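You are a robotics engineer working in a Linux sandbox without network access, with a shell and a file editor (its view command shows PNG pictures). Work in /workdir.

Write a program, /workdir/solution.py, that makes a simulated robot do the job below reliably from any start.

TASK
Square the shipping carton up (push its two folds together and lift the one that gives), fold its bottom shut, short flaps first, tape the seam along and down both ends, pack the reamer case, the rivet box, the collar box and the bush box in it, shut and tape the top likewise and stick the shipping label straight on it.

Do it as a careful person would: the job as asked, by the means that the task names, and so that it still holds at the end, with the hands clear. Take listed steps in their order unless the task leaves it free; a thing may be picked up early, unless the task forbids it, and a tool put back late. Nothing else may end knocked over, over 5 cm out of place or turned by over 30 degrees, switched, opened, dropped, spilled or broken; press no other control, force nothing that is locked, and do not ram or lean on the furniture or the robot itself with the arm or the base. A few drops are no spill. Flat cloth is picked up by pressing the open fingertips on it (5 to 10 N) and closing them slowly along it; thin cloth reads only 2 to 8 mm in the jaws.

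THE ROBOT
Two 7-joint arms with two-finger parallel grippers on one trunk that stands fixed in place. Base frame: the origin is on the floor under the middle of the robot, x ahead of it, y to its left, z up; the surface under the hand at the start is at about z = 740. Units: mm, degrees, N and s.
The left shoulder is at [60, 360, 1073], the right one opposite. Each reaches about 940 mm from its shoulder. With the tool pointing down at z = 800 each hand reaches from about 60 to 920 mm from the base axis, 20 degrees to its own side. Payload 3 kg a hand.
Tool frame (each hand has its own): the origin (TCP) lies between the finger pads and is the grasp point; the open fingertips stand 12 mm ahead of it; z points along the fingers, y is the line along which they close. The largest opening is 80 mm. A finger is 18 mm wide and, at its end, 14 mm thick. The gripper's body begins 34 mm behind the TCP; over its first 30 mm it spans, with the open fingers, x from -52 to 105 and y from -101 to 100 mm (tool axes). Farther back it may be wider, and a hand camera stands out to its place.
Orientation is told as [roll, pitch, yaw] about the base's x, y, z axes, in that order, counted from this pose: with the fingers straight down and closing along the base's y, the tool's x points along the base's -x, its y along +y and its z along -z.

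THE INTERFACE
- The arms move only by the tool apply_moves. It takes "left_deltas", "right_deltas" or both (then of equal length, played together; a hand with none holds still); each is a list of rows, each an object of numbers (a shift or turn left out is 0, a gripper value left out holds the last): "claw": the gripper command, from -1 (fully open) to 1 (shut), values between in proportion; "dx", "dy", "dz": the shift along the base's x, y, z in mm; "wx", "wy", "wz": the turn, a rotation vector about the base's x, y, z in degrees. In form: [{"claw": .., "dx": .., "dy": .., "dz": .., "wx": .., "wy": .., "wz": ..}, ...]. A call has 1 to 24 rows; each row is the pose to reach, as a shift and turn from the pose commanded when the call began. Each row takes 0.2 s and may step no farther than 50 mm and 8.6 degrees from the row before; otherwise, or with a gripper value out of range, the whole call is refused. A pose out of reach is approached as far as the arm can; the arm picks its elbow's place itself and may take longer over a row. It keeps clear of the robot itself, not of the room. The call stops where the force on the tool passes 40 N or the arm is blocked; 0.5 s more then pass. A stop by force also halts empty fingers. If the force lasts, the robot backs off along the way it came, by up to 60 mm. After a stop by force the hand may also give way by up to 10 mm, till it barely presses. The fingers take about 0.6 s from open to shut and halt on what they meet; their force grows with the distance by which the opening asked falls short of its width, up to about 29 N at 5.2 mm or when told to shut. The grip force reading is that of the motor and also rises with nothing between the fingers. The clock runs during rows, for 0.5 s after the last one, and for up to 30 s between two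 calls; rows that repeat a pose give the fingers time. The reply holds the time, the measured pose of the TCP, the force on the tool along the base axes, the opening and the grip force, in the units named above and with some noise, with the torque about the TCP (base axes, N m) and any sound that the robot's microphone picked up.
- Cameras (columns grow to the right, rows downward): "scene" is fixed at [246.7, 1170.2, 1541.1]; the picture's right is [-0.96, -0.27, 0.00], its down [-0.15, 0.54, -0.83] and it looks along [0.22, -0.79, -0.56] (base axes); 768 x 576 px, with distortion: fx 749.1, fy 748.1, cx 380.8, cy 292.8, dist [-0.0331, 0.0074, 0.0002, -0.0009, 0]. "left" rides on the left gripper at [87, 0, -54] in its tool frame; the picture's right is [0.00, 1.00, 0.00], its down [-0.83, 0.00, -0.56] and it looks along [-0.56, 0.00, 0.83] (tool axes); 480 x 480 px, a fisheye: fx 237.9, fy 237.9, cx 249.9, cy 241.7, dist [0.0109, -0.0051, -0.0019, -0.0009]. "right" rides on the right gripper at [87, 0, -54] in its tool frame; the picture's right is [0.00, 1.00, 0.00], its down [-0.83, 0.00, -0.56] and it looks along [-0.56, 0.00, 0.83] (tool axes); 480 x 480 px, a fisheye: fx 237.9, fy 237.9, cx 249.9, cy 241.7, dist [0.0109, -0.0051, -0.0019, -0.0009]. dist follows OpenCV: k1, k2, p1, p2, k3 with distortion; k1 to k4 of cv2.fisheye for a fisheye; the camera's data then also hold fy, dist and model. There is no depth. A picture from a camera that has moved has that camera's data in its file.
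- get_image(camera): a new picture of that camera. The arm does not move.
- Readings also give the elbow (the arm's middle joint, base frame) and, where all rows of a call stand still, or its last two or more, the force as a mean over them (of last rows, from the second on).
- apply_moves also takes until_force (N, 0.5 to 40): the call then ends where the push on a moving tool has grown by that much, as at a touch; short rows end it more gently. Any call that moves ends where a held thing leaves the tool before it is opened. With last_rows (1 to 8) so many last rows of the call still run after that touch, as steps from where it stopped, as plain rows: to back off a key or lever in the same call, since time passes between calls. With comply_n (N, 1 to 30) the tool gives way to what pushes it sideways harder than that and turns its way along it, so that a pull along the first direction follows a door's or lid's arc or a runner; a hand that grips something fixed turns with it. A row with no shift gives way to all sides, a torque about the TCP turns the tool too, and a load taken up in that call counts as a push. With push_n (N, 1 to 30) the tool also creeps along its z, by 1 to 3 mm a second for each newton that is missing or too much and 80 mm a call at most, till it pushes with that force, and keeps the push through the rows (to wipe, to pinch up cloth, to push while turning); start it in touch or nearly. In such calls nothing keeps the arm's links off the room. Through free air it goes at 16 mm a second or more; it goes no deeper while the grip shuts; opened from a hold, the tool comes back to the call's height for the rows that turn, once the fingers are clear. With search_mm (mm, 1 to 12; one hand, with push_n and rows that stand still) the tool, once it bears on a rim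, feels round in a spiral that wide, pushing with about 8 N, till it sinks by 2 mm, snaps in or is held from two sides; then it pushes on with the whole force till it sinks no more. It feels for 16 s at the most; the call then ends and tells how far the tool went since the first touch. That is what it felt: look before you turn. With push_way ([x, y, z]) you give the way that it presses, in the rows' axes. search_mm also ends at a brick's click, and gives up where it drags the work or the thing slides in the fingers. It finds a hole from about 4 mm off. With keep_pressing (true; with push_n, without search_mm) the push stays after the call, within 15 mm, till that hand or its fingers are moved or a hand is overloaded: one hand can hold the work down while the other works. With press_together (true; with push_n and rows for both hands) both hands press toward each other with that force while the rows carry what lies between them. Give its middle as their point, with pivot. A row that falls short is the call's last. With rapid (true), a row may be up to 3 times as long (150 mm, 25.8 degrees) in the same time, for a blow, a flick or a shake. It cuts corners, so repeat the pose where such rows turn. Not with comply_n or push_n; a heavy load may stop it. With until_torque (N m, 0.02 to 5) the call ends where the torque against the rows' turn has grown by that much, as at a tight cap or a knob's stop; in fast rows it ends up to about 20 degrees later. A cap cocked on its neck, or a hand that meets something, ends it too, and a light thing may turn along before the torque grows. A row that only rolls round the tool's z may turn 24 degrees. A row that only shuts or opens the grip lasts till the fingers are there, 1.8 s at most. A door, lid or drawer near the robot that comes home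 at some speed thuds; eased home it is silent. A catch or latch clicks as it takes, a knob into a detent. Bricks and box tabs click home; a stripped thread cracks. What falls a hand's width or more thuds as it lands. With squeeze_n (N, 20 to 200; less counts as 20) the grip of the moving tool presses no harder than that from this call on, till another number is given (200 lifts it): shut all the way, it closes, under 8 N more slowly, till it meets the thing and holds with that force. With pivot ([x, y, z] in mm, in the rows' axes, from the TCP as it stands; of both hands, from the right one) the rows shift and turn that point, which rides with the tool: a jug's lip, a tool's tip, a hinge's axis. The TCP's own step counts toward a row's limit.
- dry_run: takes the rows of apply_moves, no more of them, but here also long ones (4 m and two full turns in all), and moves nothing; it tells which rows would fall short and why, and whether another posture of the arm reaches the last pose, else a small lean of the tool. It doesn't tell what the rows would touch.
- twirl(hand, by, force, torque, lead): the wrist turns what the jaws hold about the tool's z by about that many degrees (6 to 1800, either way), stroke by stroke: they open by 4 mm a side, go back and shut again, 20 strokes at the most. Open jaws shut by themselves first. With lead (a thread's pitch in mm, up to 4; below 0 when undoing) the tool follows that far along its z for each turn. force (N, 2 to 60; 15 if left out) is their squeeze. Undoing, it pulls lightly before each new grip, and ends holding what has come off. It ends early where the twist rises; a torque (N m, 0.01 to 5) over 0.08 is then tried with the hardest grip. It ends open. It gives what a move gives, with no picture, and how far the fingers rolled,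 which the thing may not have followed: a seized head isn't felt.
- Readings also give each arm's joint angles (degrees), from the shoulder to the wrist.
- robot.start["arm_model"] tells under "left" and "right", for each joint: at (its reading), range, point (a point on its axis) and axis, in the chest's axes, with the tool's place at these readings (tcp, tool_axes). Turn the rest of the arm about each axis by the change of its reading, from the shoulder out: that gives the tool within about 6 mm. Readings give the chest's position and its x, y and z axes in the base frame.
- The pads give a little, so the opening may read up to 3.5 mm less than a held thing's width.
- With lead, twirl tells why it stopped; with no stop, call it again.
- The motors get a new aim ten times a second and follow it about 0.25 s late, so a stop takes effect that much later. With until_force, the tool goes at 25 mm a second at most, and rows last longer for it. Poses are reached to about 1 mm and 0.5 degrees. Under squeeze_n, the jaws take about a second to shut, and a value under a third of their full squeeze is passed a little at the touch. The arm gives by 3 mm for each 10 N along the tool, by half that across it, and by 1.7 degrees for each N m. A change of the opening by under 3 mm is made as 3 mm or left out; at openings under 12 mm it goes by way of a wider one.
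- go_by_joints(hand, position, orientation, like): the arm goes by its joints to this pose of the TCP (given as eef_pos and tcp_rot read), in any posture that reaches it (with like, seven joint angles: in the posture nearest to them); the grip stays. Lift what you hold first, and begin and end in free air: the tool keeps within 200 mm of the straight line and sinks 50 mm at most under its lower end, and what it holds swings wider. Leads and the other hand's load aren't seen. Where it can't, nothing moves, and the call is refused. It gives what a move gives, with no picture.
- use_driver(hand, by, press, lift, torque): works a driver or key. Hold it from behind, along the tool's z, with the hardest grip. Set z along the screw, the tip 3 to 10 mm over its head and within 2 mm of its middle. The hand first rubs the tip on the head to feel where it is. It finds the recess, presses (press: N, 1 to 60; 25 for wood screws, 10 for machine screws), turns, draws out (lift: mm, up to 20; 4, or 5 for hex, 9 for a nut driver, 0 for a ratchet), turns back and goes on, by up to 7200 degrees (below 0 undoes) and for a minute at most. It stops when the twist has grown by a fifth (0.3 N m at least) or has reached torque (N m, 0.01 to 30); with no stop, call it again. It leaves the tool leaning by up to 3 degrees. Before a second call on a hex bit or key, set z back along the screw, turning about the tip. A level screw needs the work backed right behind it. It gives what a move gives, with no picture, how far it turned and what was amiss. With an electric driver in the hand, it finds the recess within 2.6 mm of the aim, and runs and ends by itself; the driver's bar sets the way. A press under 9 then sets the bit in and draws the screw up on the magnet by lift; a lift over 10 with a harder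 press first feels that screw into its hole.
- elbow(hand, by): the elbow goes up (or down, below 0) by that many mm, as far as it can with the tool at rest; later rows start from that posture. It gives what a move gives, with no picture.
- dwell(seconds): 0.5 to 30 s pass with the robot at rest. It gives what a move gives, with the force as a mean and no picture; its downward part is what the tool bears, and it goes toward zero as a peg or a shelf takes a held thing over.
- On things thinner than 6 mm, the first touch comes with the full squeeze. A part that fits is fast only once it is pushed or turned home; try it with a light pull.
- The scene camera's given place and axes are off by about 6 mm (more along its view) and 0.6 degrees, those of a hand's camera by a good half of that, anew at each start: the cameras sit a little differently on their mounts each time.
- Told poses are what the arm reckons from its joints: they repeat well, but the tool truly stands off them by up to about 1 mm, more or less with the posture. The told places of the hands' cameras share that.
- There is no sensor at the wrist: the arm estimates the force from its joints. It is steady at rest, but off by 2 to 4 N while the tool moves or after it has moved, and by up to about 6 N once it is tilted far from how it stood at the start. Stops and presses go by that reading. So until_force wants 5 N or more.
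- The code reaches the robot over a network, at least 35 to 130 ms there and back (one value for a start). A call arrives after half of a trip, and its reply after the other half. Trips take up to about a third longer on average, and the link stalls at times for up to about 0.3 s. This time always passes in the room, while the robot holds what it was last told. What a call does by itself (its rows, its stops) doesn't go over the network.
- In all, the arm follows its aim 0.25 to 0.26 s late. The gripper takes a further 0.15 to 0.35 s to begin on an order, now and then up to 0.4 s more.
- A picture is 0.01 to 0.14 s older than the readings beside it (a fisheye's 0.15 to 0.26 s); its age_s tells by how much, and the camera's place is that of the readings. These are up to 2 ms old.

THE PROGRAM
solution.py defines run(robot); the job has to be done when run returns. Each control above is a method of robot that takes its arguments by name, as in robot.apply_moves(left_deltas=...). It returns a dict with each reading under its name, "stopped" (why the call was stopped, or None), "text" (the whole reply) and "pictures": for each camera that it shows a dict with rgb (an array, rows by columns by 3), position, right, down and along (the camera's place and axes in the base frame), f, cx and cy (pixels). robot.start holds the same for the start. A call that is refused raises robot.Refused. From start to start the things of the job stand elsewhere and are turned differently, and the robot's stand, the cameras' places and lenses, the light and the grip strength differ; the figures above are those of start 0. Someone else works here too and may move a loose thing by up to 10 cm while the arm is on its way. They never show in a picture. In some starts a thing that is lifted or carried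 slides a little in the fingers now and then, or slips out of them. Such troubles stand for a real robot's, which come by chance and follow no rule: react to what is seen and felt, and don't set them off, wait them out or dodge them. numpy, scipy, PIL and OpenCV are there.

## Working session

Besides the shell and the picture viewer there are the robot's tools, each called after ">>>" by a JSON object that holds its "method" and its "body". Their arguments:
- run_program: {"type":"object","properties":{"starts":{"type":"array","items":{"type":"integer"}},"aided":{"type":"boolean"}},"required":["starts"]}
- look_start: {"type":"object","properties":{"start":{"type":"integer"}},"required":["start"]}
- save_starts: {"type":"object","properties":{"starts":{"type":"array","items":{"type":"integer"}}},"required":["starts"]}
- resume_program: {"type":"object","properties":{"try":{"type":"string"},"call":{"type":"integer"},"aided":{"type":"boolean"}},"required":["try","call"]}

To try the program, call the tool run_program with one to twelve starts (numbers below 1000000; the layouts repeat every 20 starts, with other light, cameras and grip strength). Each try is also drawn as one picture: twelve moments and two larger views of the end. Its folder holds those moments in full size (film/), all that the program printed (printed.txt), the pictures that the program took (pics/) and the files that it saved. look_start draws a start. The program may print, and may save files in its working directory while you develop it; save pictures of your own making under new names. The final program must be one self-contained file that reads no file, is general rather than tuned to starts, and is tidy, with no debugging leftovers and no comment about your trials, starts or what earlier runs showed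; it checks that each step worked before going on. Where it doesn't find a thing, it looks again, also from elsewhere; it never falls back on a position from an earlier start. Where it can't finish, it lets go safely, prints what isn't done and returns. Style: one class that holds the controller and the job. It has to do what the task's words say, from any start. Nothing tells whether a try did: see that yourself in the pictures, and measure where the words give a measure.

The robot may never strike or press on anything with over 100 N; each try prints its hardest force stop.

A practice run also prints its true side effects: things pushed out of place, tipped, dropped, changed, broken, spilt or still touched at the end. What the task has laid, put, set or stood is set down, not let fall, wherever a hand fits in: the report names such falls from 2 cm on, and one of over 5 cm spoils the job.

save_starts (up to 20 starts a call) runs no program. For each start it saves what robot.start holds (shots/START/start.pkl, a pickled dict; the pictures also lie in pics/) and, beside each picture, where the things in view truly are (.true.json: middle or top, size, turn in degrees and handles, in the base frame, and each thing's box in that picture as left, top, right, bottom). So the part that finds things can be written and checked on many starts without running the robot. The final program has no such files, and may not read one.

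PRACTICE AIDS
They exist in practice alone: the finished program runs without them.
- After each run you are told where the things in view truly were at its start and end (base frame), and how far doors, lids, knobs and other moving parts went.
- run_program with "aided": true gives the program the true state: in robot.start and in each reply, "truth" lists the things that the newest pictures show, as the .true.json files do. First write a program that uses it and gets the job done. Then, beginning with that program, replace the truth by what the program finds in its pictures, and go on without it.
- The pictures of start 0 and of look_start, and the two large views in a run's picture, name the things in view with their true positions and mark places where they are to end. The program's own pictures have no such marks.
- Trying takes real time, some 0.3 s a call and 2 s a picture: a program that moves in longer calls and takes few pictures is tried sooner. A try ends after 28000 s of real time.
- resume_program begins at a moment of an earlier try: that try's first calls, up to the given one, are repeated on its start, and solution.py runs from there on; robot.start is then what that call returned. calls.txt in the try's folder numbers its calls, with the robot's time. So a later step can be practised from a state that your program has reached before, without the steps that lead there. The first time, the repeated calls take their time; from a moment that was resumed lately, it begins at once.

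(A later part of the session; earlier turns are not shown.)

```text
truly, at the start (base frame, mm): shipping carton middle [429.0, -42.0, 742.0], turned -76.0 degrees; reamer case middle [604.0, 289.0, 752.0], turned -170.0 degrees; shipping carton inside top [386.0, -53.0, 818.0], turned -76.0 degrees; rivet box middle [383.0, 137.0, 758.0], turned 111.0 degrees; collar box middle [507.0, 164.0, 758.0], turned -145.0 degrees; bush box middle [408.0, 261.0, 757.0], turned 104.0 degrees; shipping label middle [696.0, -331.0, 815.0], turned -95.0 degrees; shipping carton back wall middle [466.0, -187.0, 751.0], turned to 178.0 degrees (shut 90.0, open 0.0); shipping carton back top flap middle [552.0, -165.0, 751.0], turned to 0.0 degrees (shut 90.0, open 0.0); shipping carton back bottom flap middle [380.0, -209.0, 751.0], turned to 0.0 degrees (shut 90.0, open 0.0); shipping carton left top flap middle [504.0, 8.0, 748.0], turned to 0.0 degrees (shut 90.0, open 0.0); shipping carton front top flap middle [515.0, -20.0, 742.0], turned to 0.0 degrees (shut 90.0, open 0.0); label feeder middle [721.0, -333.0, 777.0], turned -95.0 degrees; shipping carton left wall middle [422.0, -13.0, 748.0], turned to 2.0 degrees (shut 90.0, open 0.0); shipping carton front bottom flap middle [343.0, -64.0, 742.0], turned to 0.0 degrees (shut 90.0, open 0.0); shipping carton left bottom flap middle [339.0, -34.0, 748.0], turned to 0.0 degrees (shut 90.0, open 0.0)
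truly, at the end (base frame, mm): shipping carton middle [429.0, -42.0, 742.0], turned -76.0 degrees; reamer case middle [604.0, 289.0, 752.0], turned -170.0 degrees; shipping carton inside top [386.0, -53.0, 818.0], turned -76.0 degrees; rivet box middle [383.0, 137.0, 758.0], turned 111.0 degrees; collar box middle [507.0, 164.0, 758.0], turned -145.0 degrees; bush box middle [408.0, 261.0, 757.0], turned 104.0 degrees; shipping label middle [696.0, -331.0, 815.0], turned -95.0 degrees; shipping carton back top flap middle [552.0, -165.0, 751.0], turned to 0.0 degrees (shut 90.0, open 0.0); shipping carton back wall middle [466.0, -187.0, 751.0], turned to 178.0 degrees (shut 90.0, open 0.0); label feeder middle [721.0, -333.0, 777.0], turned -95.0 degrees; shipping carton back bottom flap middle [380.0, -209.0, 751.0], turned to 0.0 degrees (shut 90.0, open 0.0); shipping carton front top flap middle [515.0, -20.0, 742.0], turned to 0.0 degrees (shut 90.0, open 0.0); shipping carton left top flap middle [504.0, 8.0, 748.0], turned to 0.0 degrees (shut 90.0, open 0.0); leaflet middle [799.0, -10.0, 873.0], turned -91.0 degrees; shipping carton left wall middle [422.0, -13.0, 748.0], turned to 2.0 degrees (shut 90.0, open 0.0); shipping carton front bottom flap middle [343.0, -64.0, 742.0], turned to 0.0 degrees (shut 90.0, open 0.0)
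truly, parts that move: shipping carton back wall turns from 90 (shut) to 0 (open) degrees: 178 at the start, 178 to 178 on the way, 178 at the end; shipping carton back top flap turns from 90 (shut) to 0 (open) degrees: 0 at the start, 0 to 0 on the way, 0 at the end; shipping carton back bottom flap turns from 90 (shut) to 0 (open) degrees: 0 at the start, 0 to 0 on the way, 0 at the end; shipping carton left top flap turns from 90 (shut) to 0 (open) degrees: 0 at the start, 0 to 0 on the way, 0 at the end; shipping carton front top flap turns from 90 (shut) to 0 (open) degrees: 0 at the start, 0 to 0 on the way, 0 at the end; shipping carton left wall turns from 90 (shut) to 0 (open) degrees: 2 at the start, 2 to 2 on the way, 2 at the end; shipping carton front bottom flap turns from 90 (shut) to 0 (open) degrees: 0 at the start, 0 to 0 on the way, 0 at the end; shipping carton left bottom flap turns from 90 (shut) to 0 (open) degrees: 0 at the start, 0 to 0 on the way, 0 at the end
Traceback (most recent call last):
  File "solution.py", line 97, in run
    try: job(s)
         ~~~^^^
  File "solution.py", line 119, in run
    g=T['red tape gun']; G=frame(g['handles'][0],rot(Z,g['yaw']))
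      ~^^^^^^^^^^^^^^^^
KeyError: 'red tape gun'

start 5: the program ran to its end; ended at 31 s after 24 calls; force stops 0; side effects: none; picture: runs/035_start5/film.png
truly, at the start (base frame, mm): shipping carton middle [549.0, -183.0, 742.0], turned -81.0 degrees; reamer case middle [434.0, 62.0, 752.0], turned 56.0 degrees; shipping carton inside top [505.0, -189.0, 818.0], turned -81.0 degrees; rivet box middle [572.0, -14.0, 758.0], turned 167.0 degrees; collar box middle [620.0, 143.0, 758.0], turned 136.0 degrees; bush box middle [455.0, 328.0, 757.0], turned 78.0 degrees; shipping label middle [818.0, -415.0, 815.0], turned -89.0 degrees; shipping carton back wall middle [572.0, -331.0, 751.0], turned to 178.0 degrees (shut 90.0, open 0.0); shipping carton back bottom flap middle [484.0, -344.0, 751.0], turned to 0.0 degrees (shut 90.0, open 0.0); shipping carton right bottom flap middle [493.0, -373.0, 744.0], turned to -0.0 degrees (shut 90.0, open 0.0); shipping carton back top flap middle [660.0, -317.0, 751.0], turned to 0.0 degrees (shut 90.0, open 0.0); red tape gun middle [576.0, -500.0, 769.0], turned -15.0 degrees; shipping carton front bottom flap middle [462.0, -196.0, 742.0], turned to 0.0 degrees (shut 90.0, open 0.0); shipping carton left wall middle [545.0, -153.0, 748.0], turned to 2.0 degrees (shut 90.0, open 0.0); shipping carton left bottom flap middle [461.0, -166.0, 748.0], turned to 0.0 degrees (shut 90.0, open 0.0); shipping carton front top flap middle [637.0, -169.0, 742.0], turned to 0.0 degrees (shut 90.0, open 0.0)
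truly, at the end (base frame, mm): shipping carton middle [549.0, -183.0, 742.0], turned -81.0 degrees; reamer case middle [434.0, 62.0, 752.0], turned 56.0 degrees; shipping carton inside top [505.0, -189.0, 818.0], turned -81.0 degrees; rivet box middle [572.0, -14.0, 758.0], turned 167.0 degrees; collar box middle [620.0, 143.0, 758.0], turned 136.0 degrees; bush box middle [455.0, 328.0, 757.0], turned 78.0 degrees; shipping label middle [818.0, -415.0, 815.0], turned -89.0 degrees; green tray middle [492.0, 553.0, 757.0], turned -90.0 degrees; shipping carton back bottom flap middle [484.0, -344.0, 751.0], turned to 0.0 degrees (shut 90.0, open 0.0); shipping carton right bottom flap middle [493.0, -373.0, 744.0], turned to -0.0 degrees (shut 90.0, open 0.0); red tray middle [697.0, 550.0, 757.0], turned -90.0 degrees; shipping carton back wall middle [572.0, -331.0, 751.0], turned to 178.0 degrees (shut 90.0, open 0.0); red tape gun middle [576.0, -500.0, 769.0], turned -15.0 degrees; shipping carton front bottom flap middle [462.0, -196.0, 742.0], turned to 0.0 degrees (shut 90.0, open 0.0); shipping carton left bottom flap middle [461.0, -166.0, 748.0], turned to 0.0 degrees (shut 90.0, open 0.0); shipping carton back top flap middle [660.0, -317.0, 751.0], turned to 0.0 degrees (shut 90.0, open 0.0)
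truly, parts that move: shipping carton back wall turns from 90 (shut) to 0 (open) degrees: 178 at the start, 178 to 178 on the way, 178 at the end; shipping carton back bottom flap turns from 90 (shut) to 0 (open) degrees: 0 at the start, 0 to 0 on the way, 0 at the end; shipping carton right bottom flap turns from 90 (shut) to 0 (open) degrees: -0 at the start, -0 to -0 on the way, -0 at the end; shipping carton back top flap turns from 90 (shut) to 0 (open) degrees: 0 at the start, 0 to 0 on the way, 0 at the end; shipping carton front bottom flap turns from 90 (shut) to 0 (open) degrees: 0 at the start, 0 to 0 on the way, 0 at the end; shipping carton left wall turns from 90 (shut) to 0 (open) degrees: 2 at the start, 2 to 2 on the way, 2 at the end; shipping carton left bottom flap turns from 90 (shut) to 0 (open) degrees: 0 at the start, 0 to 0 on the way, 0 at the end; shipping carton front top flap turns from 90 (shut) to 0 (open) degrees: 0 at the start, 0 to 0 on the way, 0 at the end

start 6: the program ran to its end; ended at 27 s after 24 calls; force stops 0; side effects: none; picture: runs/035_start6/film.png
truly, at the start (base frame, mm): shipping carton middle [427.0, -86.0, 742.0], turned -88.0 degrees; reamer case middle [657.0, 74.0, 752.0], turned 139.0 degrees; shipping carton inside top [382.0, -88.0, 818.0], turned -88.0 degrees; rivet box middle [408.0, 181.0, 758.0], turned 128.0 degrees; collar box middle [636.0, 186.0, 758.0], turned 132.0 degrees; bush box middle [507.0, 168.0, 757.0], turned -17.0 degrees; shipping label middle [677.0, -385.0, 815.0], turned -90.0 degrees; shipping carton back top flap middle [521.0, -233.0, 751.0], turned to 0.0 degrees (shut 90.0, open 0.0); shipping carton back wall middle [432.0, -236.0, 751.0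], turned to 178.0 degrees (shut 90.0, open 0.0); shipping carton back bottom flap middle [344.0, -239.0, 751.0], turned to 0.0 degrees (shut 90.0, open 0.0); shipping carton front top flap middle [516.0, -83.0, 742.0], turned to 0.0 degrees (shut 90.0, open 0.0); red tape gun middle [461.0, -475.0, 769.0], turned 0.0 degrees; shipping carton left top flap middle [511.0, -53.0, 748.0], turned to 0.0 degrees (shut 90.0, open 0.0); shipping carton left wall middle [426.0, -56.0, 748.0], turned to 2.0 degrees (shut 90.0, open 0.0); label feeder middle [703.0, -385.0, 777.0], turned -90.0 degrees; shipping carton front bottom flap middle [338.0, -90.0, 742.0], turned to 0.0 degrees (shut 90.0, open 0.0)
truly, at the end (base frame, mm): shipping carton middle [427.0, -86.0, 742.0], turned -88.0 degrees; reamer case middle [657.0, 74.0, 752.0], turned 139.0 degrees; shipping carton inside top [382.0, -88.0, 818.0], turned -88.0 degrees; rivet box middle [408.0, 181.0, 758.0], turned 128.0 degrees; collar box middle [636.0, 186.0, 758.0], turned 132.0 degrees; bush box middle [507.0, 168.0, 757.0], turned -17.0 degrees; shipping label middle [677.0, -385.0, 815.0], turned -90.0 degrees; shipping carton left top flap middle [511.0, -53.0, 748.0], turned to 0.0 degrees (shut 90.0, open 0.0); shipping carton left wall middle [426.0, -56.0, 748.0], turned to 2.0 degrees (shut 90.0, open 0.0); shipping carton front top flap middle [516.0, -83.0, 742.0], turned to 0.0 degrees (shut 90.0, open 0.0); shipping carton left bottom flap middle [341.0, -59.0, 748.0], turned to 0.0 degrees (shut 90.0, open 0.0); red tape gun middle [461.0, -475.0, 769.0], turned 0.0 degrees; shipping carton front bottom flap middle [338.0, -90.0, 742.0], turned to 0.0 degrees (shut 90.0, open 0.0); shipping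 carton back wall middle [432.0, -236.0, 751.0], turned to 178.0 degrees (shut 90.0, open 0.0); shipping carton back top flap middle [521.0, -233.0, 751.0], turned to 0.0 degrees (shut 90.0, open 0.0); leaflet middle [831.0, -35.0, 873.0], turned -90.0 degrees
truly, parts that move: shipping carton back top flap turns from 90 (shut) to 0 (open) degrees: 0 at the start, 0 to 0 on the way, 0 at the end; shipping carton back wall turns from 90 (shut) to 0 (open) degrees: 178 at the start, 178 to 178 on the way, 178 at the end; shipping carton back bottom flap turns from 90 (shut) to 0 (open) degrees: 0 at the start, 0 to 0 on the way, 0 at the end; shipping carton front top flap turns from 90 (shut) to 0 (open) degrees: 0 at the start, 0 to 0 on the way, 0 at the end; shipping carton left top flap turns from 90 (shut) to 0 (open) degrees: 0 at the start, 0 to 0 on the way, 0 at the end; shipping carton left wall turns from 90 (shut) to 0 (open) degrees: 2 at the start, 2 to 2 on the way, 2 at the end; shipping carton front bottom flap turns from 90 (shut) to 0 (open) degrees: 0 at the start, 0 to 0 on the way, 0 at the end; shipping carton right wall turns from 90 (shut) to 0 (open) degrees: 2 at the start, 2 to 2 on the way, 2 at the end

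start 7: the program crashed; ended at 10 s after 9 calls; force stops 0; side effects: none; picture: runs/035_start7/film.png
truly, at the start (base frame, mm): shipping carton middle [502.0, -80.0, 742.0], turned -90.0 degrees; reamer case middle [702.0, -23.0, 752.0], turned 146.0 degrees; shipping carton inside top [457.0, -80.0, 818.0], turned -90.0 degrees; rivet box middle [405.0, 109.0, 758.0], turned -73.0 degrees; collar box middle [447.0, 309.0, 758.0], turned 67.0 degrees; bush box middle [603.0, 248.0, 757.0], turned -77.0 degrees; shipping label middle [727.0, -435.0, 815.0], turned -90.0 degrees; shipping carton back top flap middle [591.0, -230.0, 751.0], turned to 0.0 degrees (shut 90.0, open 0.0); shipping carton back wall middle [502.0, -230.0, 751.0], turned to 178.0 degrees (shut 90.0, open 0.0); shipping carton right top flap middle [587.0, -260.0, 744.0], turned to -0.0 degrees (shut 90.0, open 0.0); shipping carton right wall middle [502.0, -260.0, 744.0], turned to 2.0 degrees (shut 90.0, open 0.0); shipping carton back bottom flap middle [413.0, -230.0, 751.0], turned to 0.0 degrees (shut 90.0, open 0.0); shipping carton right bottom flap middle [417.0, -260.0, 744.0], turned to -0.0 degrees (shut 90.0, open 0.0); shipping carton front top flap middle [591.0, -80.0, 742.0], turned to 0.0 degrees (shut 90.0, open 0.0); shipping carton left top flap middle [587.0, -50.0, 748.0], turned to 0.0 degrees (shut 90.0, open 0.0); shipping carton left wall middle [502.0, -50.0, 748.0], turned to 2.0 degrees (shut 90.0, open 0.0)
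truly, at the end (base frame, mm): shipping carton middle [502.0, -80.0, 742.0], turned -90.0 degrees; reamer case middle [702.0, -23.0, 752.0], turned 146.0 degrees; shipping carton inside top [457.0, -80.0, 818.0], turned -90.0 degrees; rivet box middle [405.0, 109.0, 758.0], turned -73.0 degrees; collar box middle [447.0, 309.0, 758.0], turned 67.0 degrees; bush box middle [603.0, 248.0, 757.0], turned -77.0 degrees; shipping label middle [727.0, -435.0, 815.0], turned -90.0 degrees; shipping carton back top flap middle [591.0, -230.0, 751.0], turned to 0.0 degrees (shut 90.0, open 0.0); shipping carton right top flap middle [587.0, -260.0, 744.0], turned to -0.0 degrees (shut 90.0, open 0.0); shipping carton back wall middle [502.0, -230.0, 751.0], turned to 178.0 degrees (shut 90.0, open 0.0); shipping carton right wall middle [502.0, -260.0, 744.0], turned to 2.0 degrees (shut 90.0, open 0.0); shipping carton front top flap middle [591.0, -80.0, 742.0], turned to 0.0 degrees (shut 90.0, open 0.0); shipping carton back bottom flap middle [413.0, -230.0, 751.0], turned to 0.0 degrees (shut 90.0, open 0.0); shipping carton left top flap middle [587.0, -50.0, 748.0], turned to 0.0 degrees (shut 90.0, open 0.0); shipping carton right bottom flap middle [417.0, -260.0, 744.0], turned to -0.0 degrees (shut 90.0, open 0.0); shipping carton left wall middle [502.0, -50.0, 748.0], turned to 2.0 degrees (shut 90.0, open 0.0)
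truly, parts that move: shipping carton back top flap turns from 90 (shut) to 0 (open) degrees: 0 at the start, 0 to 0 on the way, 0 at the end; shipping carton back wall turns from 90 (shut) to 0 (open) degrees: 178 at the start, 178 to 178 on the way, 178 at the end; shipping carton right top flap turns from 90 (shut) to 0 (open) degrees: -0 at the start, -0 to -0 on the way, -0 at the end; shipping carton right wall turns from 90 (shut) to 0 (open) degrees: 2 at the start, 2 to 2 on the way, 2 at the end; shipping carton back bottom flap turns from 90 (shut) to 0 (open) degrees: 0 at the start, 0 to 0 on the way, 0 at the end; shipping carton right bottom flap turns from 90 (shut) to 0 (open) degrees: -0 at the start, -0 to -0 on the way, -0 at the end; shipping carton front top flap turns from 90 (shut) to 0 (open) degrees: 0 at the start, 0 to 0 on the way, 0 at the end; shipping carton left top flap turns from 90 (shut) to 0 (open) degrees: 0 at the start, 0 to 0 on the way, 0 at the end
Traceback (most recent call last):
  File "solution.py", line 97, in run
    try: job(s)
         ~~~^^^
  File "solution.py", line 119, in run
    g=T['red tape gun']; G=frame(g['handles'][0],rot(Z,g['yaw']))
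      ~^^^^^^^^^^^^^^^^
KeyError: 'red tape gun'

start 8: the program ran to its end; ended at 33 s after 24 calls; force stops 0; side effects: none; picture: runs/035_start8/film.png
truly, at the start (base frame, mm): shipping carton middle [409.0, -21.0, 742.0], turned -1.0 degrees; reamer case middle [549.0, 213.0, 752.0], turned 46.0 degrees; shipping carton inside top [408.0, -66.0, 818.0], turned -1.0 degrees; rivet box middle [367.0, 171.0, 758.0], turned 75.0 degrees; collar box middle [485.0, 438.0, 758.0], turned -164.0 degrees; bush box middle [439.0, 277.0, 757.0], turned -52.0 degrees; shipping label middle [677.0, -275.0, 815.0], turned -101.0 degrees; shipping carton back bottom flap middle [556.0, -113.0, 751.0], turned to 0.0 degrees (shut 90.0, open 0.0); shipping carton right bottom flap middle [587.0, -110.0, 744.0], turned to -0.0 degrees (shut 90.0, open 0.0); shipping carton back wall middle [558.0, -25.0, 751.0], turned to 178.0 degrees (shut 90.0, open 0.0); shipping carton back top flap middle [561.0, 64.0, 751.0], turned to 0.0 degrees (shut 90.0, open 0.0); shipping carton front bottom flap middle [407.0, -110.0, 742.0], turned to 0.0 degrees (shut 90.0, open 0.0); leaflet middle [780.0, 52.0, 873.0], turned -88.0 degrees; shipping carton left bottom flap middle [377.0, -105.0, 748.0], turned to 0.0 degrees (shut 90.0, open 0.0); label feeder middle [702.0, -280.0, 777.0], turned -101.0 degrees; shipping carton left wall middle [379.0, -20.0, 748.0], turned to 2.0 degrees (shut 90.0, open 0.0)
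truly, at the end (base frame, mm): shipping carton middle [409.0, -21.0, 742.0], turned -1.0 degrees; reamer case middle [549.0, 213.0, 752.0], turned 46.0 degrees; shipping carton inside top [408.0, -66.0, 818.0], turned -1.0 degrees; rivet box middle [367.0, 171.0, 758.0], turned 75.0 degrees; collar box middle [485.0, 438.0, 758.0], turned -164.0 degrees; bush box middle [439.0, 277.0, 757.0], turned -52.0 degrees; shipping label middle [677.0, -275.0, 815.0], turned -101.0 degrees; shipping carton front top flap middle [411.0, 68.0, 742.0], turned to 0.0 degrees (shut 90.0, open 0.0); shipping carton left top flap middle [380.0, 64.0, 748.0], turned to 0.0 degrees (shut 90.0, open 0.0); shipping carton back top flap middle [561.0, 64.0, 751.0], turned to 0.0 degrees (shut 90.0, open 0.0); shipping carton right top flap middle [591.0, 60.0, 744.0], turned to -0.0 degrees (shut 90.0, open 0.0); red tape gun middle [439.0, -386.0, 769.0], turned 12.0 degrees; shipping carton left wall middle [379.0, -20.0, 748.0], turned to 2.0 degrees (shut 90.0, open 0.0); shipping carton back wall middle [558.0, -25.0, 751.0], turned to 178.0 degrees (shut 90.0, open 0.0); leaflet middle [780.0, 52.0, 873.0], turned -88.0 degrees; label feeder middle [702.0, -280.0, 777.0], turned -101.0 degrees
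truly, parts that move: shipping carton back bottom flap turns from 90 (shut) to 0 (open) degrees: 0 at the start, 0 to 0 on the way, 0 at the end; shipping carton right bottom flap turns from 90 (shut) to 0 (open) degrees: -0 at the start, -0 to -0 on the way, -0 at the end; shipping carton back wall turns from 90 (shut) to 0 (open) degrees: 178 at the start, 178 to 178 on the way, 178 at the end; shipping carton back top flap turns from 90 (shut) to 0 (open) degrees: 0 at the start, 0 to 0 on the way, 0 at the end; shipping carton front bottom flap turns from 90 (shut) to 0 (open) degrees: 0 at the start, 0 to 0 on the way, 0 at the end; shipping carton left bottom flap turns from 90 (shut) to 0 (open) degrees: 0 at the start, 0 to 0 on the way, 0 at the end; shipping carton left wall turns from 90 (shut) to 0 (open) degrees: 2 at the start, 2 to 2 on the way, 2 at the end; shipping carton front top flap turns from 90 (shut) to 0 (open) degrees: 0 at the start, 0 to 0 on the way, 0 at the end

start 9: the program ran to its end; ended at 28 s after 24 calls; force stops 0; side effects: none; picture: runs/035_start9/film.png
truly, at the start (base frame, mm): shipping carton middle [475.0, -37.0, 742.0], turned -83.0 degrees; reamer case middle [626.0, 129.0, 752.0], turned -179.0 degrees; shipping carton inside top [431.0, -42.0, 818.0], turned -83.0 degrees; rivet box middle [529.0, 349.0, 758.0], turned 178.0 degrees; collar box middle [534.0, 244.0, 758.0], turned -62.0 degrees; bush box middle [415.0, 234.0, 757.0], turned 104.0 degrees; shipping label middle [795.0, -364.0, 815.0], turned -70.0 degrees; shipping carton back wall middle [493.0, -186.0, 751.0], turned to 178.0 degrees (shut 90.0, open 0.0); shipping carton right wall middle [497.0, -216.0, 744.0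], turned to 2.0 degrees (shut 90.0, open 0.0); shipping carton back top flap middle [581.0, -175.0, 751.0], turned to 0.0 degrees (shut 90.0, open 0.0); shipping carton right top flap middle [581.0, -205.0, 744.0], turned to -0.0 degrees (shut 90.0, open 0.0); shipping carton back bottom flap middle [405.0, -196.0, 751.0], turned to 0.0 degrees (shut 90.0, open 0.0); shipping carton right bottom flap middle [412.0, -226.0, 744.0], turned to -0.0 degrees (shut 90.0, open 0.0); shipping carton front top flap middle [563.0, -26.0, 742.0], turned to 0.0 degrees (shut 90.0, open 0.0); shipping carton left wall middle [472.0, -7.0, 748.0], turned to 2.0 degrees (shut 90.0, open 0.0); red tape gun middle [502.0, -456.0, 769.0], turned -20.0 degrees
truly, at the end (base frame, mm): shipping carton middle [475.0, -37.0, 742.0], turned -83.0 degrees; reamer case middle [626.0, 129.0, 752.0], turned -179.0 degrees; shipping carton inside top [431.0, -42.0, 818.0], turned -83.0 degrees; rivet box middle [529.0, 349.0, 758.0], turned 178.0 degrees; collar box middle [534.0, 244.0, 758.0], turned -62.0 degrees; bush box middle [415.0, 234.0, 757.0], turned 104.0 degrees; shipping label middle [795.0, -364.0, 815.0], turned -70.0 degrees; shipping carton left wall middle [472.0, -7.0, 748.0], turned to 2.0 degrees (shut 90.0, open 0.0); shipping carton left bottom flap middle [387.0, -17.0, 748.0], turned to 0.0 degrees (shut 90.0, open 0.0); shipping carton left top flap middle [556.0, 3.0, 748.0], turned to 0.0 degrees (shut 90.0, open 0.0); shipping carton front bottom flap middle [387.0, -47.0, 742.0], turned to 0.0 degrees (shut 90.0, open 0.0); shipping carton front top flap middle [563.0, -26.0, 742.0], turned to 0.0 degrees (shut 90.0, open 0.0); red tape gun middle [502.0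, -456.0, 769.0], turned -20.0 degrees; shipping carton right bottom flap middle [412.0, -226.0, 744.0], turned to -0.0 degrees (shut 90.0, open 0.0); shipping carton right wall middle [497.0, -216.0, 744.0], turned to 2.0 degrees (shut 90.0, open 0.0); shipping carton back bottom flap middle [405.0, -196.0, 751.0], turned to 0.0 degrees (shut 90.0, open 0.0)
truly, parts that move: shipping carton back wall turns from 90 (shut) to 0 (open) degrees: 178 at the start, 178 to 178 on the way, 178 at the end; shipping carton right wall turns from 90 (shut) to 0 (open) degrees: 2 at the start, 2 to 2 on the way, 2 at the end; shipping carton back top flap turns from 90 (shut) to 0 (open) degrees: 0 at the start, 0 to 0 on the way, 0 at the end; shipping carton right top flap turns from 90 (shut) to 0 (open) degrees: -0 at the start, -0 to -0 on the way, -0 at the end; shipping carton back bottom flap turns from 90 (shut) to 0 (open) degrees: 0 at the start, 0 to 0 on the way, 0 at the end; shipping carton right bottom flap turns from 90 (shut) to 0 (open) degrees: -0 at the start, -0 to -0 on the way, -0 at the end; shipping carton front top flap turns from 90 (shut) to 0 (open) degrees: 0 at the start, 0 to 0 on the way, 0 at the end; shipping carton left wall turns from 90 (shut) to 0 (open) degrees: 2 at the start, 2 to 2 on the way, 2 at the end

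start 10: the program ran to its end; ended at 29 s after 24 calls; force stops 0; side effects: none; picture: runs/035_start10/film.png
truly, at the start (base frame, mm): reamer case middle [553.0, 458.0, 752.0], turned -26.0 degrees; shipping carton inside top [517.0, 10.0, 818.0], turned -138.0 degrees; rivet box middle [421.0, 272.0, 758.0], turned 112.0 degrees; collar box middle [565.0, 241.0, 758.0], turned 65.0 degrees; bush box middle [425.0, 373.0, 757.0], turned 178.0 degrees; shipping label middle [730.0, -305.0, 815.0], turned -105.0 degrees; shipping carton back top flap middle [496.0, -190.0, 751.0], turned to 0.0 degrees (shut 90.0, open 0.0); shipping carton back wall middle [436.0, -124.0, 751.0], turned to 178.0 degrees (shut 90.0, open 0.0); shipping carton front top flap middle [607.0, -90.0, 742.0], turned to 0.0 degrees (shut 90.0, open 0.0); shipping carton left top flap middle [627.0, -66.0, 748.0], turned to 0.0 degrees (shut 90.0, open 0.0); shipping carton left wall middle [570.0, -3.0, 748.0], turned to 2.0 degrees (shut 90.0, open 0.0); shipping carton right top flap middle [471.0, -207.0, 744.0], turned to -0.0 degrees (shut 90.0, open 0.0); shipping carton right wall middle [413.0, -144.0, 744.0], turned to 2.0 degrees (shut 90.0, open 0.0); shipping carton back bottom flap middle [376.0, -58.0, 751.0], turned to 0.0 degrees (shut 90.0, open 0.0); shipping carton front bottom flap middle [488.0, 42.0, 742.0], turned to 0.0 degrees (shut 90.0, open 0.0); shipping carton left bottom flap middle [513.0, 60.0, 748.0], turned to 0.0 degrees (shut 90.0, open 0.0)
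truly, at the end (base frame, mm): reamer case middle [553.0, 458.0, 752.0], turned -26.0 degrees; shipping carton inside top [517.0, 10.0, 818.0], turned -138.0 degrees; rivet box middle [421.0, 272.0, 758.0], turned 112.0 degrees; collar box middle [565.0, 241.0, 758.0], turned 65.0 degrees; bush box middle [425.0, 373.0, 757.0], turned 178.0 degrees; shipping label middle [730.0, -305.0, 815.0], turned -105.0 degrees; red tape gun middle [505.0, -390.0, 769.0], turned 1.0 degrees; shipping carton left bottom flap middle [513.0, 60.0, 748.0], turned to 0.0 degrees (shut 90.0, open 0.0); green tray middle [442.0, 703.0, 757.0], turned -90.0 degrees; shipping carton front bottom flap middle [488.0, 42.0, 742.0], turned to 0.0 degrees (shut 90.0, open 0.0); shipping carton right top flap middle [471.0, -207.0, 744.0], turned to -0.0 degrees (shut 90.0, open 0.0); shipping carton back top flap middle [496.0, -190.0, 751.0], turned to 0.0 degrees (shut 90.0, open 0.0); shipping carton right wall middle [413.0, -144.0, 744.0], turned to 2.0 degrees (shut 90.0, open 0.0); red tray middle [647.0, 700.0, 757.0], turned -90.0 degrees; shipping carton back wall middle [436.0, -124.0, 751.0], turned to 178.0 degrees (shut 90.0, open 0.0); shipping carton left wall middle [570.0, -3.0, 748.0], turned to 2.0 degrees (shut 90.0, open 0.0)
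truly, parts that move: shipping carton back top flap turns from 90 (shut) to 0 (open) degrees: 0 at the start, 0 to 0 on the way, 0 at the end; shipping carton back wall turns from 90 (shut) to 0 (open) degrees: 178 at the start, 178 to 178 on the way, 178 at the end; shipping carton front top flap turns from 90 (shut) to 0 (open) degrees: 0 at the start, 0 to 0 on the way, 0 at the end; shipping carton left top flap turns from 90 (shut) to 0 (open) degrees: 0 at the start, 0 to 0 on the way, 0 at the end; shipping carton left wall turns from 90 (shut) to 0 (open) degrees: 2 at the start, 2 to 2 on the way, 2 at the end; shipping carton right top flap turns from 90 (shut) to 0 (open) degrees: -0 at the start, -0 to -0 on the way, -0 at the end; shipping carton right wall turns from 90 (shut) to 0 (open) degrees: 2 at the start, 2 to 2 on the way, 2 at the end; shipping carton back bottom flap turns from 90 (shut) to 0 (open) degrees: 0 at the start, 0 to 0 on the way, 0 at the end

start 11: the program ran to its end; ended at 30 s after 24 calls; force stops 0; side effects: none; picture: runs/035_start11/film.png
truly, at the start (base frame, mm): shipping carton middle [616.0, -34.0, 742.0], turned -63.0 degrees; reamer case middle [616.0, 282.0, 752.0], turned -1.0 degrees; shipping carton inside top [577.0, -54.0, 818.0], turned -63.0 degrees; rivet box middle [434.0, 351.0, 758.0], turned -25.0 degrees; collar box middle [737.0, 242.0, 758.0], turned 79.0 degrees; bush box middle [646.0, 155.0, 757.0], turned -19.0 degrees; shipping label middle [801.0, -379.0, 815.0], turned -80.0 degrees; shipping carton back bottom flap middle [606.0, -207.0, 751.0], turned to 0.0 degrees (shut 90.0, open 0.0); shipping carton front bottom flap middle [537.0, -74.0, 742.0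], turned to 0.0 degrees (shut 90.0, open 0.0); shipping carton left bottom flap middle [527.0, -46.0, 748.0], turned to 0.0 degrees (shut 90.0, open 0.0); shipping carton back wall middle [685.0, -167.0, 751.0], turned to 178.0 degrees (shut 90.0, open 0.0); shipping carton left wall middle [603.0, -7.0, 748.0], turned to 2.0 degrees (shut 90.0, open 0.0); red tape gun middle [554.0, -508.0, 769.0], turned -13.0 degrees; shipping carton back top flap middle [764.0, -126.0, 751.0], turned to -0.0 degrees (shut 90.0, open 0.0); shipping carton front top flap middle [695.0, 7.0, 742.0], turned to 0.0 degrees (shut 90.0, open 0.0); shipping carton left top flap middle [678.0, 32.0, 748.0], turned to 0.0 degrees (shut 90.0, open 0.0)
truly, at the end (base frame, mm): shipping carton middle [616.0, -34.0, 742.0], turned -63.0 degrees; reamer case middle [616.0, 282.0, 752.0], turned -1.0 degrees; shipping carton inside top [577.0, -54.0, 818.0], turned -63.0 degrees; rivet box middle [434.0, 351.0, 758.0], turned -25.0 degrees; collar box middle [737.0, 242.0, 758.0], turned 79.0 degrees; bush box middle [646.0, 155.0, 757.0], turned -19.0 degrees; shipping label middle [801.0, -379.0, 815.0], turned -80.0 degrees; shipping carton left top flap middle [678.0, 32.0, 748.0], turned to 0.0 degrees (shut 90.0, open 0.0); shipping carton front top flap middle [695.0, 7.0, 742.0], turned to 0.0 degrees (shut 90.0, open 0.0); shipping carton left wall middle [603.0, -7.0, 748.0], turned to 2.0 degrees (shut 90.0, open 0.0); shipping carton left bottom flap middle [527.0, -46.0, 748.0], turned to 0.0 degrees (shut 90.0, open 0.0); shipping carton front bottom flap middle [537.0, -74.0, 742.0], turned to 0.0 degrees (shut 90.0, open 0.0); leaflet middle [943.0, -5.0, 873.0], turned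 -91.0 degrees; shipping carton back top flap middle [764.0, -126.0, 751.0], turned to -0.0 degrees (shut 90.0, open 0.0); shipping carton back wall middle [685.0, -167.0, 751.0], turned to 178.0 degrees (shut 90.0, open 0.0); red tape gun middle [554.0, -508.0, 769.0], turned -13.0 degrees
truly, parts that move: shipping carton back bottom flap turns from 90 (shut) to 0 (open) degrees: 0 at the start, 0 to 0 on the way, 0 at the end; shipping carton front bottom flap turns from 90 (shut) to 0 (open) degrees: 0 at the start, 0 to 0 on the way, 0 at the end; shipping carton left bottom flap turns from 90 (shut) to 0 (open) degrees: 0 at the start, 0 to 0 on the way, 0 at the end; shipping carton back wall turns from 90 (shut) to 0 (open) degrees: 178 at the start, 178 to 178 on the way, 178 at the end; shipping carton left wall turns from 90 (shut) to 0 (open) degrees: 2 at the start, 2 to 2 on the way, 2 at the end; shipping carton back top flap turns from 90 (shut) to 0 (open) degrees: -0 at the start, -0 to -0 on the way, -0 at the end; shipping carton front top flap turns from 90 (shut) to 0 (open) degrees: 0 at the start, 0 to 0 on the way, 0 at the end; shipping carton left top flap turns from 90 (shut) to 0 (open) degrees: 0 at the start, 0 to 0 on the way, 0 at the end

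start 12: the program crashed; ended at 11 s after 9 calls; force stops 0; side effects: none; picture: runs/035_start12/film.png
truly, at the start (base frame, mm): shipping carton middle [587.0, -151.0, 742.0], turned -110.0 degrees; reamer case middle [460.0, 307.0, 752.0], turned 17.0 degrees; shipping carton inside top [545.0, -136.0, 818.0], turned -110.0 degrees; rivet box middle [497.0, 197.0, 758.0], turned -6.0 degrees; collar box middle [673.0, 75.0, 758.0], turned 141.0 degrees; bush box middle [352.0, -13.0, 757.0], turned 5.0 degrees; shipping label middle [737.0, -414.0, 815.0], turned -69.0 degrees; shipping carton back wall middle [536.0, -292.0, 751.0], turned to 178.0 degrees (shut 90.0, open 0.0); shipping carton back bottom flap middle [453.0, -262.0, 751.0], turned to 0.0 degrees (shut 90.0, open 0.0); shipping carton right wall middle [526.0, -321.0, 744.0], turned to 2.0 degrees (shut 90.0, open 0.0); shipping carton right bottom flap middle [446.0, -292.0, 744.0], turned to -0.0 degrees (shut 90.0, open 0.0); shipping carton back top flap middle [620.0, -322.0, 751.0], turned to 0.0 degrees (shut 90.0, open 0.0); shipping carton right top flap middle [606.0, -349.0, 744.0], turned to -0.0 degrees (shut 90.0, open 0.0); shipping carton front bottom flap middle [503.0, -121.0, 742.0], turned to 0.0 degrees (shut 90.0, open 0.0); shipping carton left wall middle [597.0, -122.0, 748.0], turned to 2.0 degrees (shut 90.0, open 0.0); shipping carton left bottom flap middle [517.0, -94.0, 748.0], turned to 0.0 degrees (shut 90.0, open 0.0)
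truly, at the end (base frame, mm): shipping carton middle [587.0, -151.0, 742.0], turned -110.0 degrees; reamer case middle [460.0, 307.0, 752.0], turned 17.0 degrees; shipping carton inside top [545.0, -136.0, 818.0], turned -110.0 degrees; rivet box middle [497.0, 197.0, 758.0], turned -6.0 degrees; collar box middle [673.0, 75.0, 758.0], turned 141.0 degrees; bush box middle [352.0, -13.0, 757.0], turned 5.0 degrees; shipping label middle [737.0, -414.0, 815.0], turned -69.0 degrees; shipping carton back wall middle [536.0, -292.0, 751.0], turned to 178.0 degrees (shut 90.0, open 0.0); shipping carton left wall middle [597.0, -122.0, 748.0], turned to 2.0 degrees (shut 90.0, open 0.0); shipping carton back top flap middle [620.0, -322.0, 751.0], turned to 0.0 degrees (shut 90.0, open 0.0); shipping carton front top flap middle [670.0, -180.0, 742.0], turned to 0.0 degrees (shut 90.0, open 0.0); shipping carton left top flap middle [677.0, -151.0, 748.0], turned to 0.0 degrees (shut 90.0, open 0.0); shipping carton right wall middle [526.0, -321.0, 744.0], turned to 2.0 degrees (shut 90.0, open 0.0); shipping carton back bottom flap middle [453.0, -262.0, 751.0], turned to 0.0 degrees (shut 90.0, open 0.0); shipping carton front bottom flap middle [503.0, -121.0, 742.0], turned to 0.0 degrees (shut 90.0, open 0.0); shipping carton right top flap middle [606.0, -349.0, 744.0], turned to -0.0 degrees (shut 90.0, open 0.0)
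truly, parts that move: shipping carton back wall turns from 90 (shut) to 0 (open) degrees: 178 at the start, 178 to 178 on the way, 178 at the end; shipping carton back bottom flap turns from 90 (shut) to 0 (open) degrees: 0 at the start, 0 to 0 on the way, 0 at the end; shipping carton right wall turns from 90 (shut) to 0 (open) degrees: 2 at the start, 2 to 2 on the way, 2 at the end; shipping carton right bottom flap turns from 90 (shut) to 0 (open) degrees: -0 at the start, -0 to -0 on the way, -0 at the end; shipping carton back top flap turns from 90 (shut) to 0 (open) degrees: 0 at the start, 0 to 0 on the way, 0 at the end; shipping carton right top flap turns from 90 (shut) to 0 (open) degrees: -0 at the start, -0 to -0 on the way, -0 at the end; shipping carton front bottom flap turns from 90 (shut) to 0 (open) degrees: 0 at the start, 0 to 0 on the way, 0 at the end; shipping carton left wall turns from 90 (shut) to 0 (open) degrees: 2 at the start, 2 to 2 on the way, 2 at the end
Traceback (most recent call last):
  File "solution.py", line 97, in run
    try: job(s)
         ~~~^^^
  File "solution.py", line 119, in run
    g=T['red tape gun']; G=frame(g['handles'][0],rot(Z,g['yaw']))
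      ~^^^^^^^^^^^^^^^^
KeyError: 'red tape gun'
```

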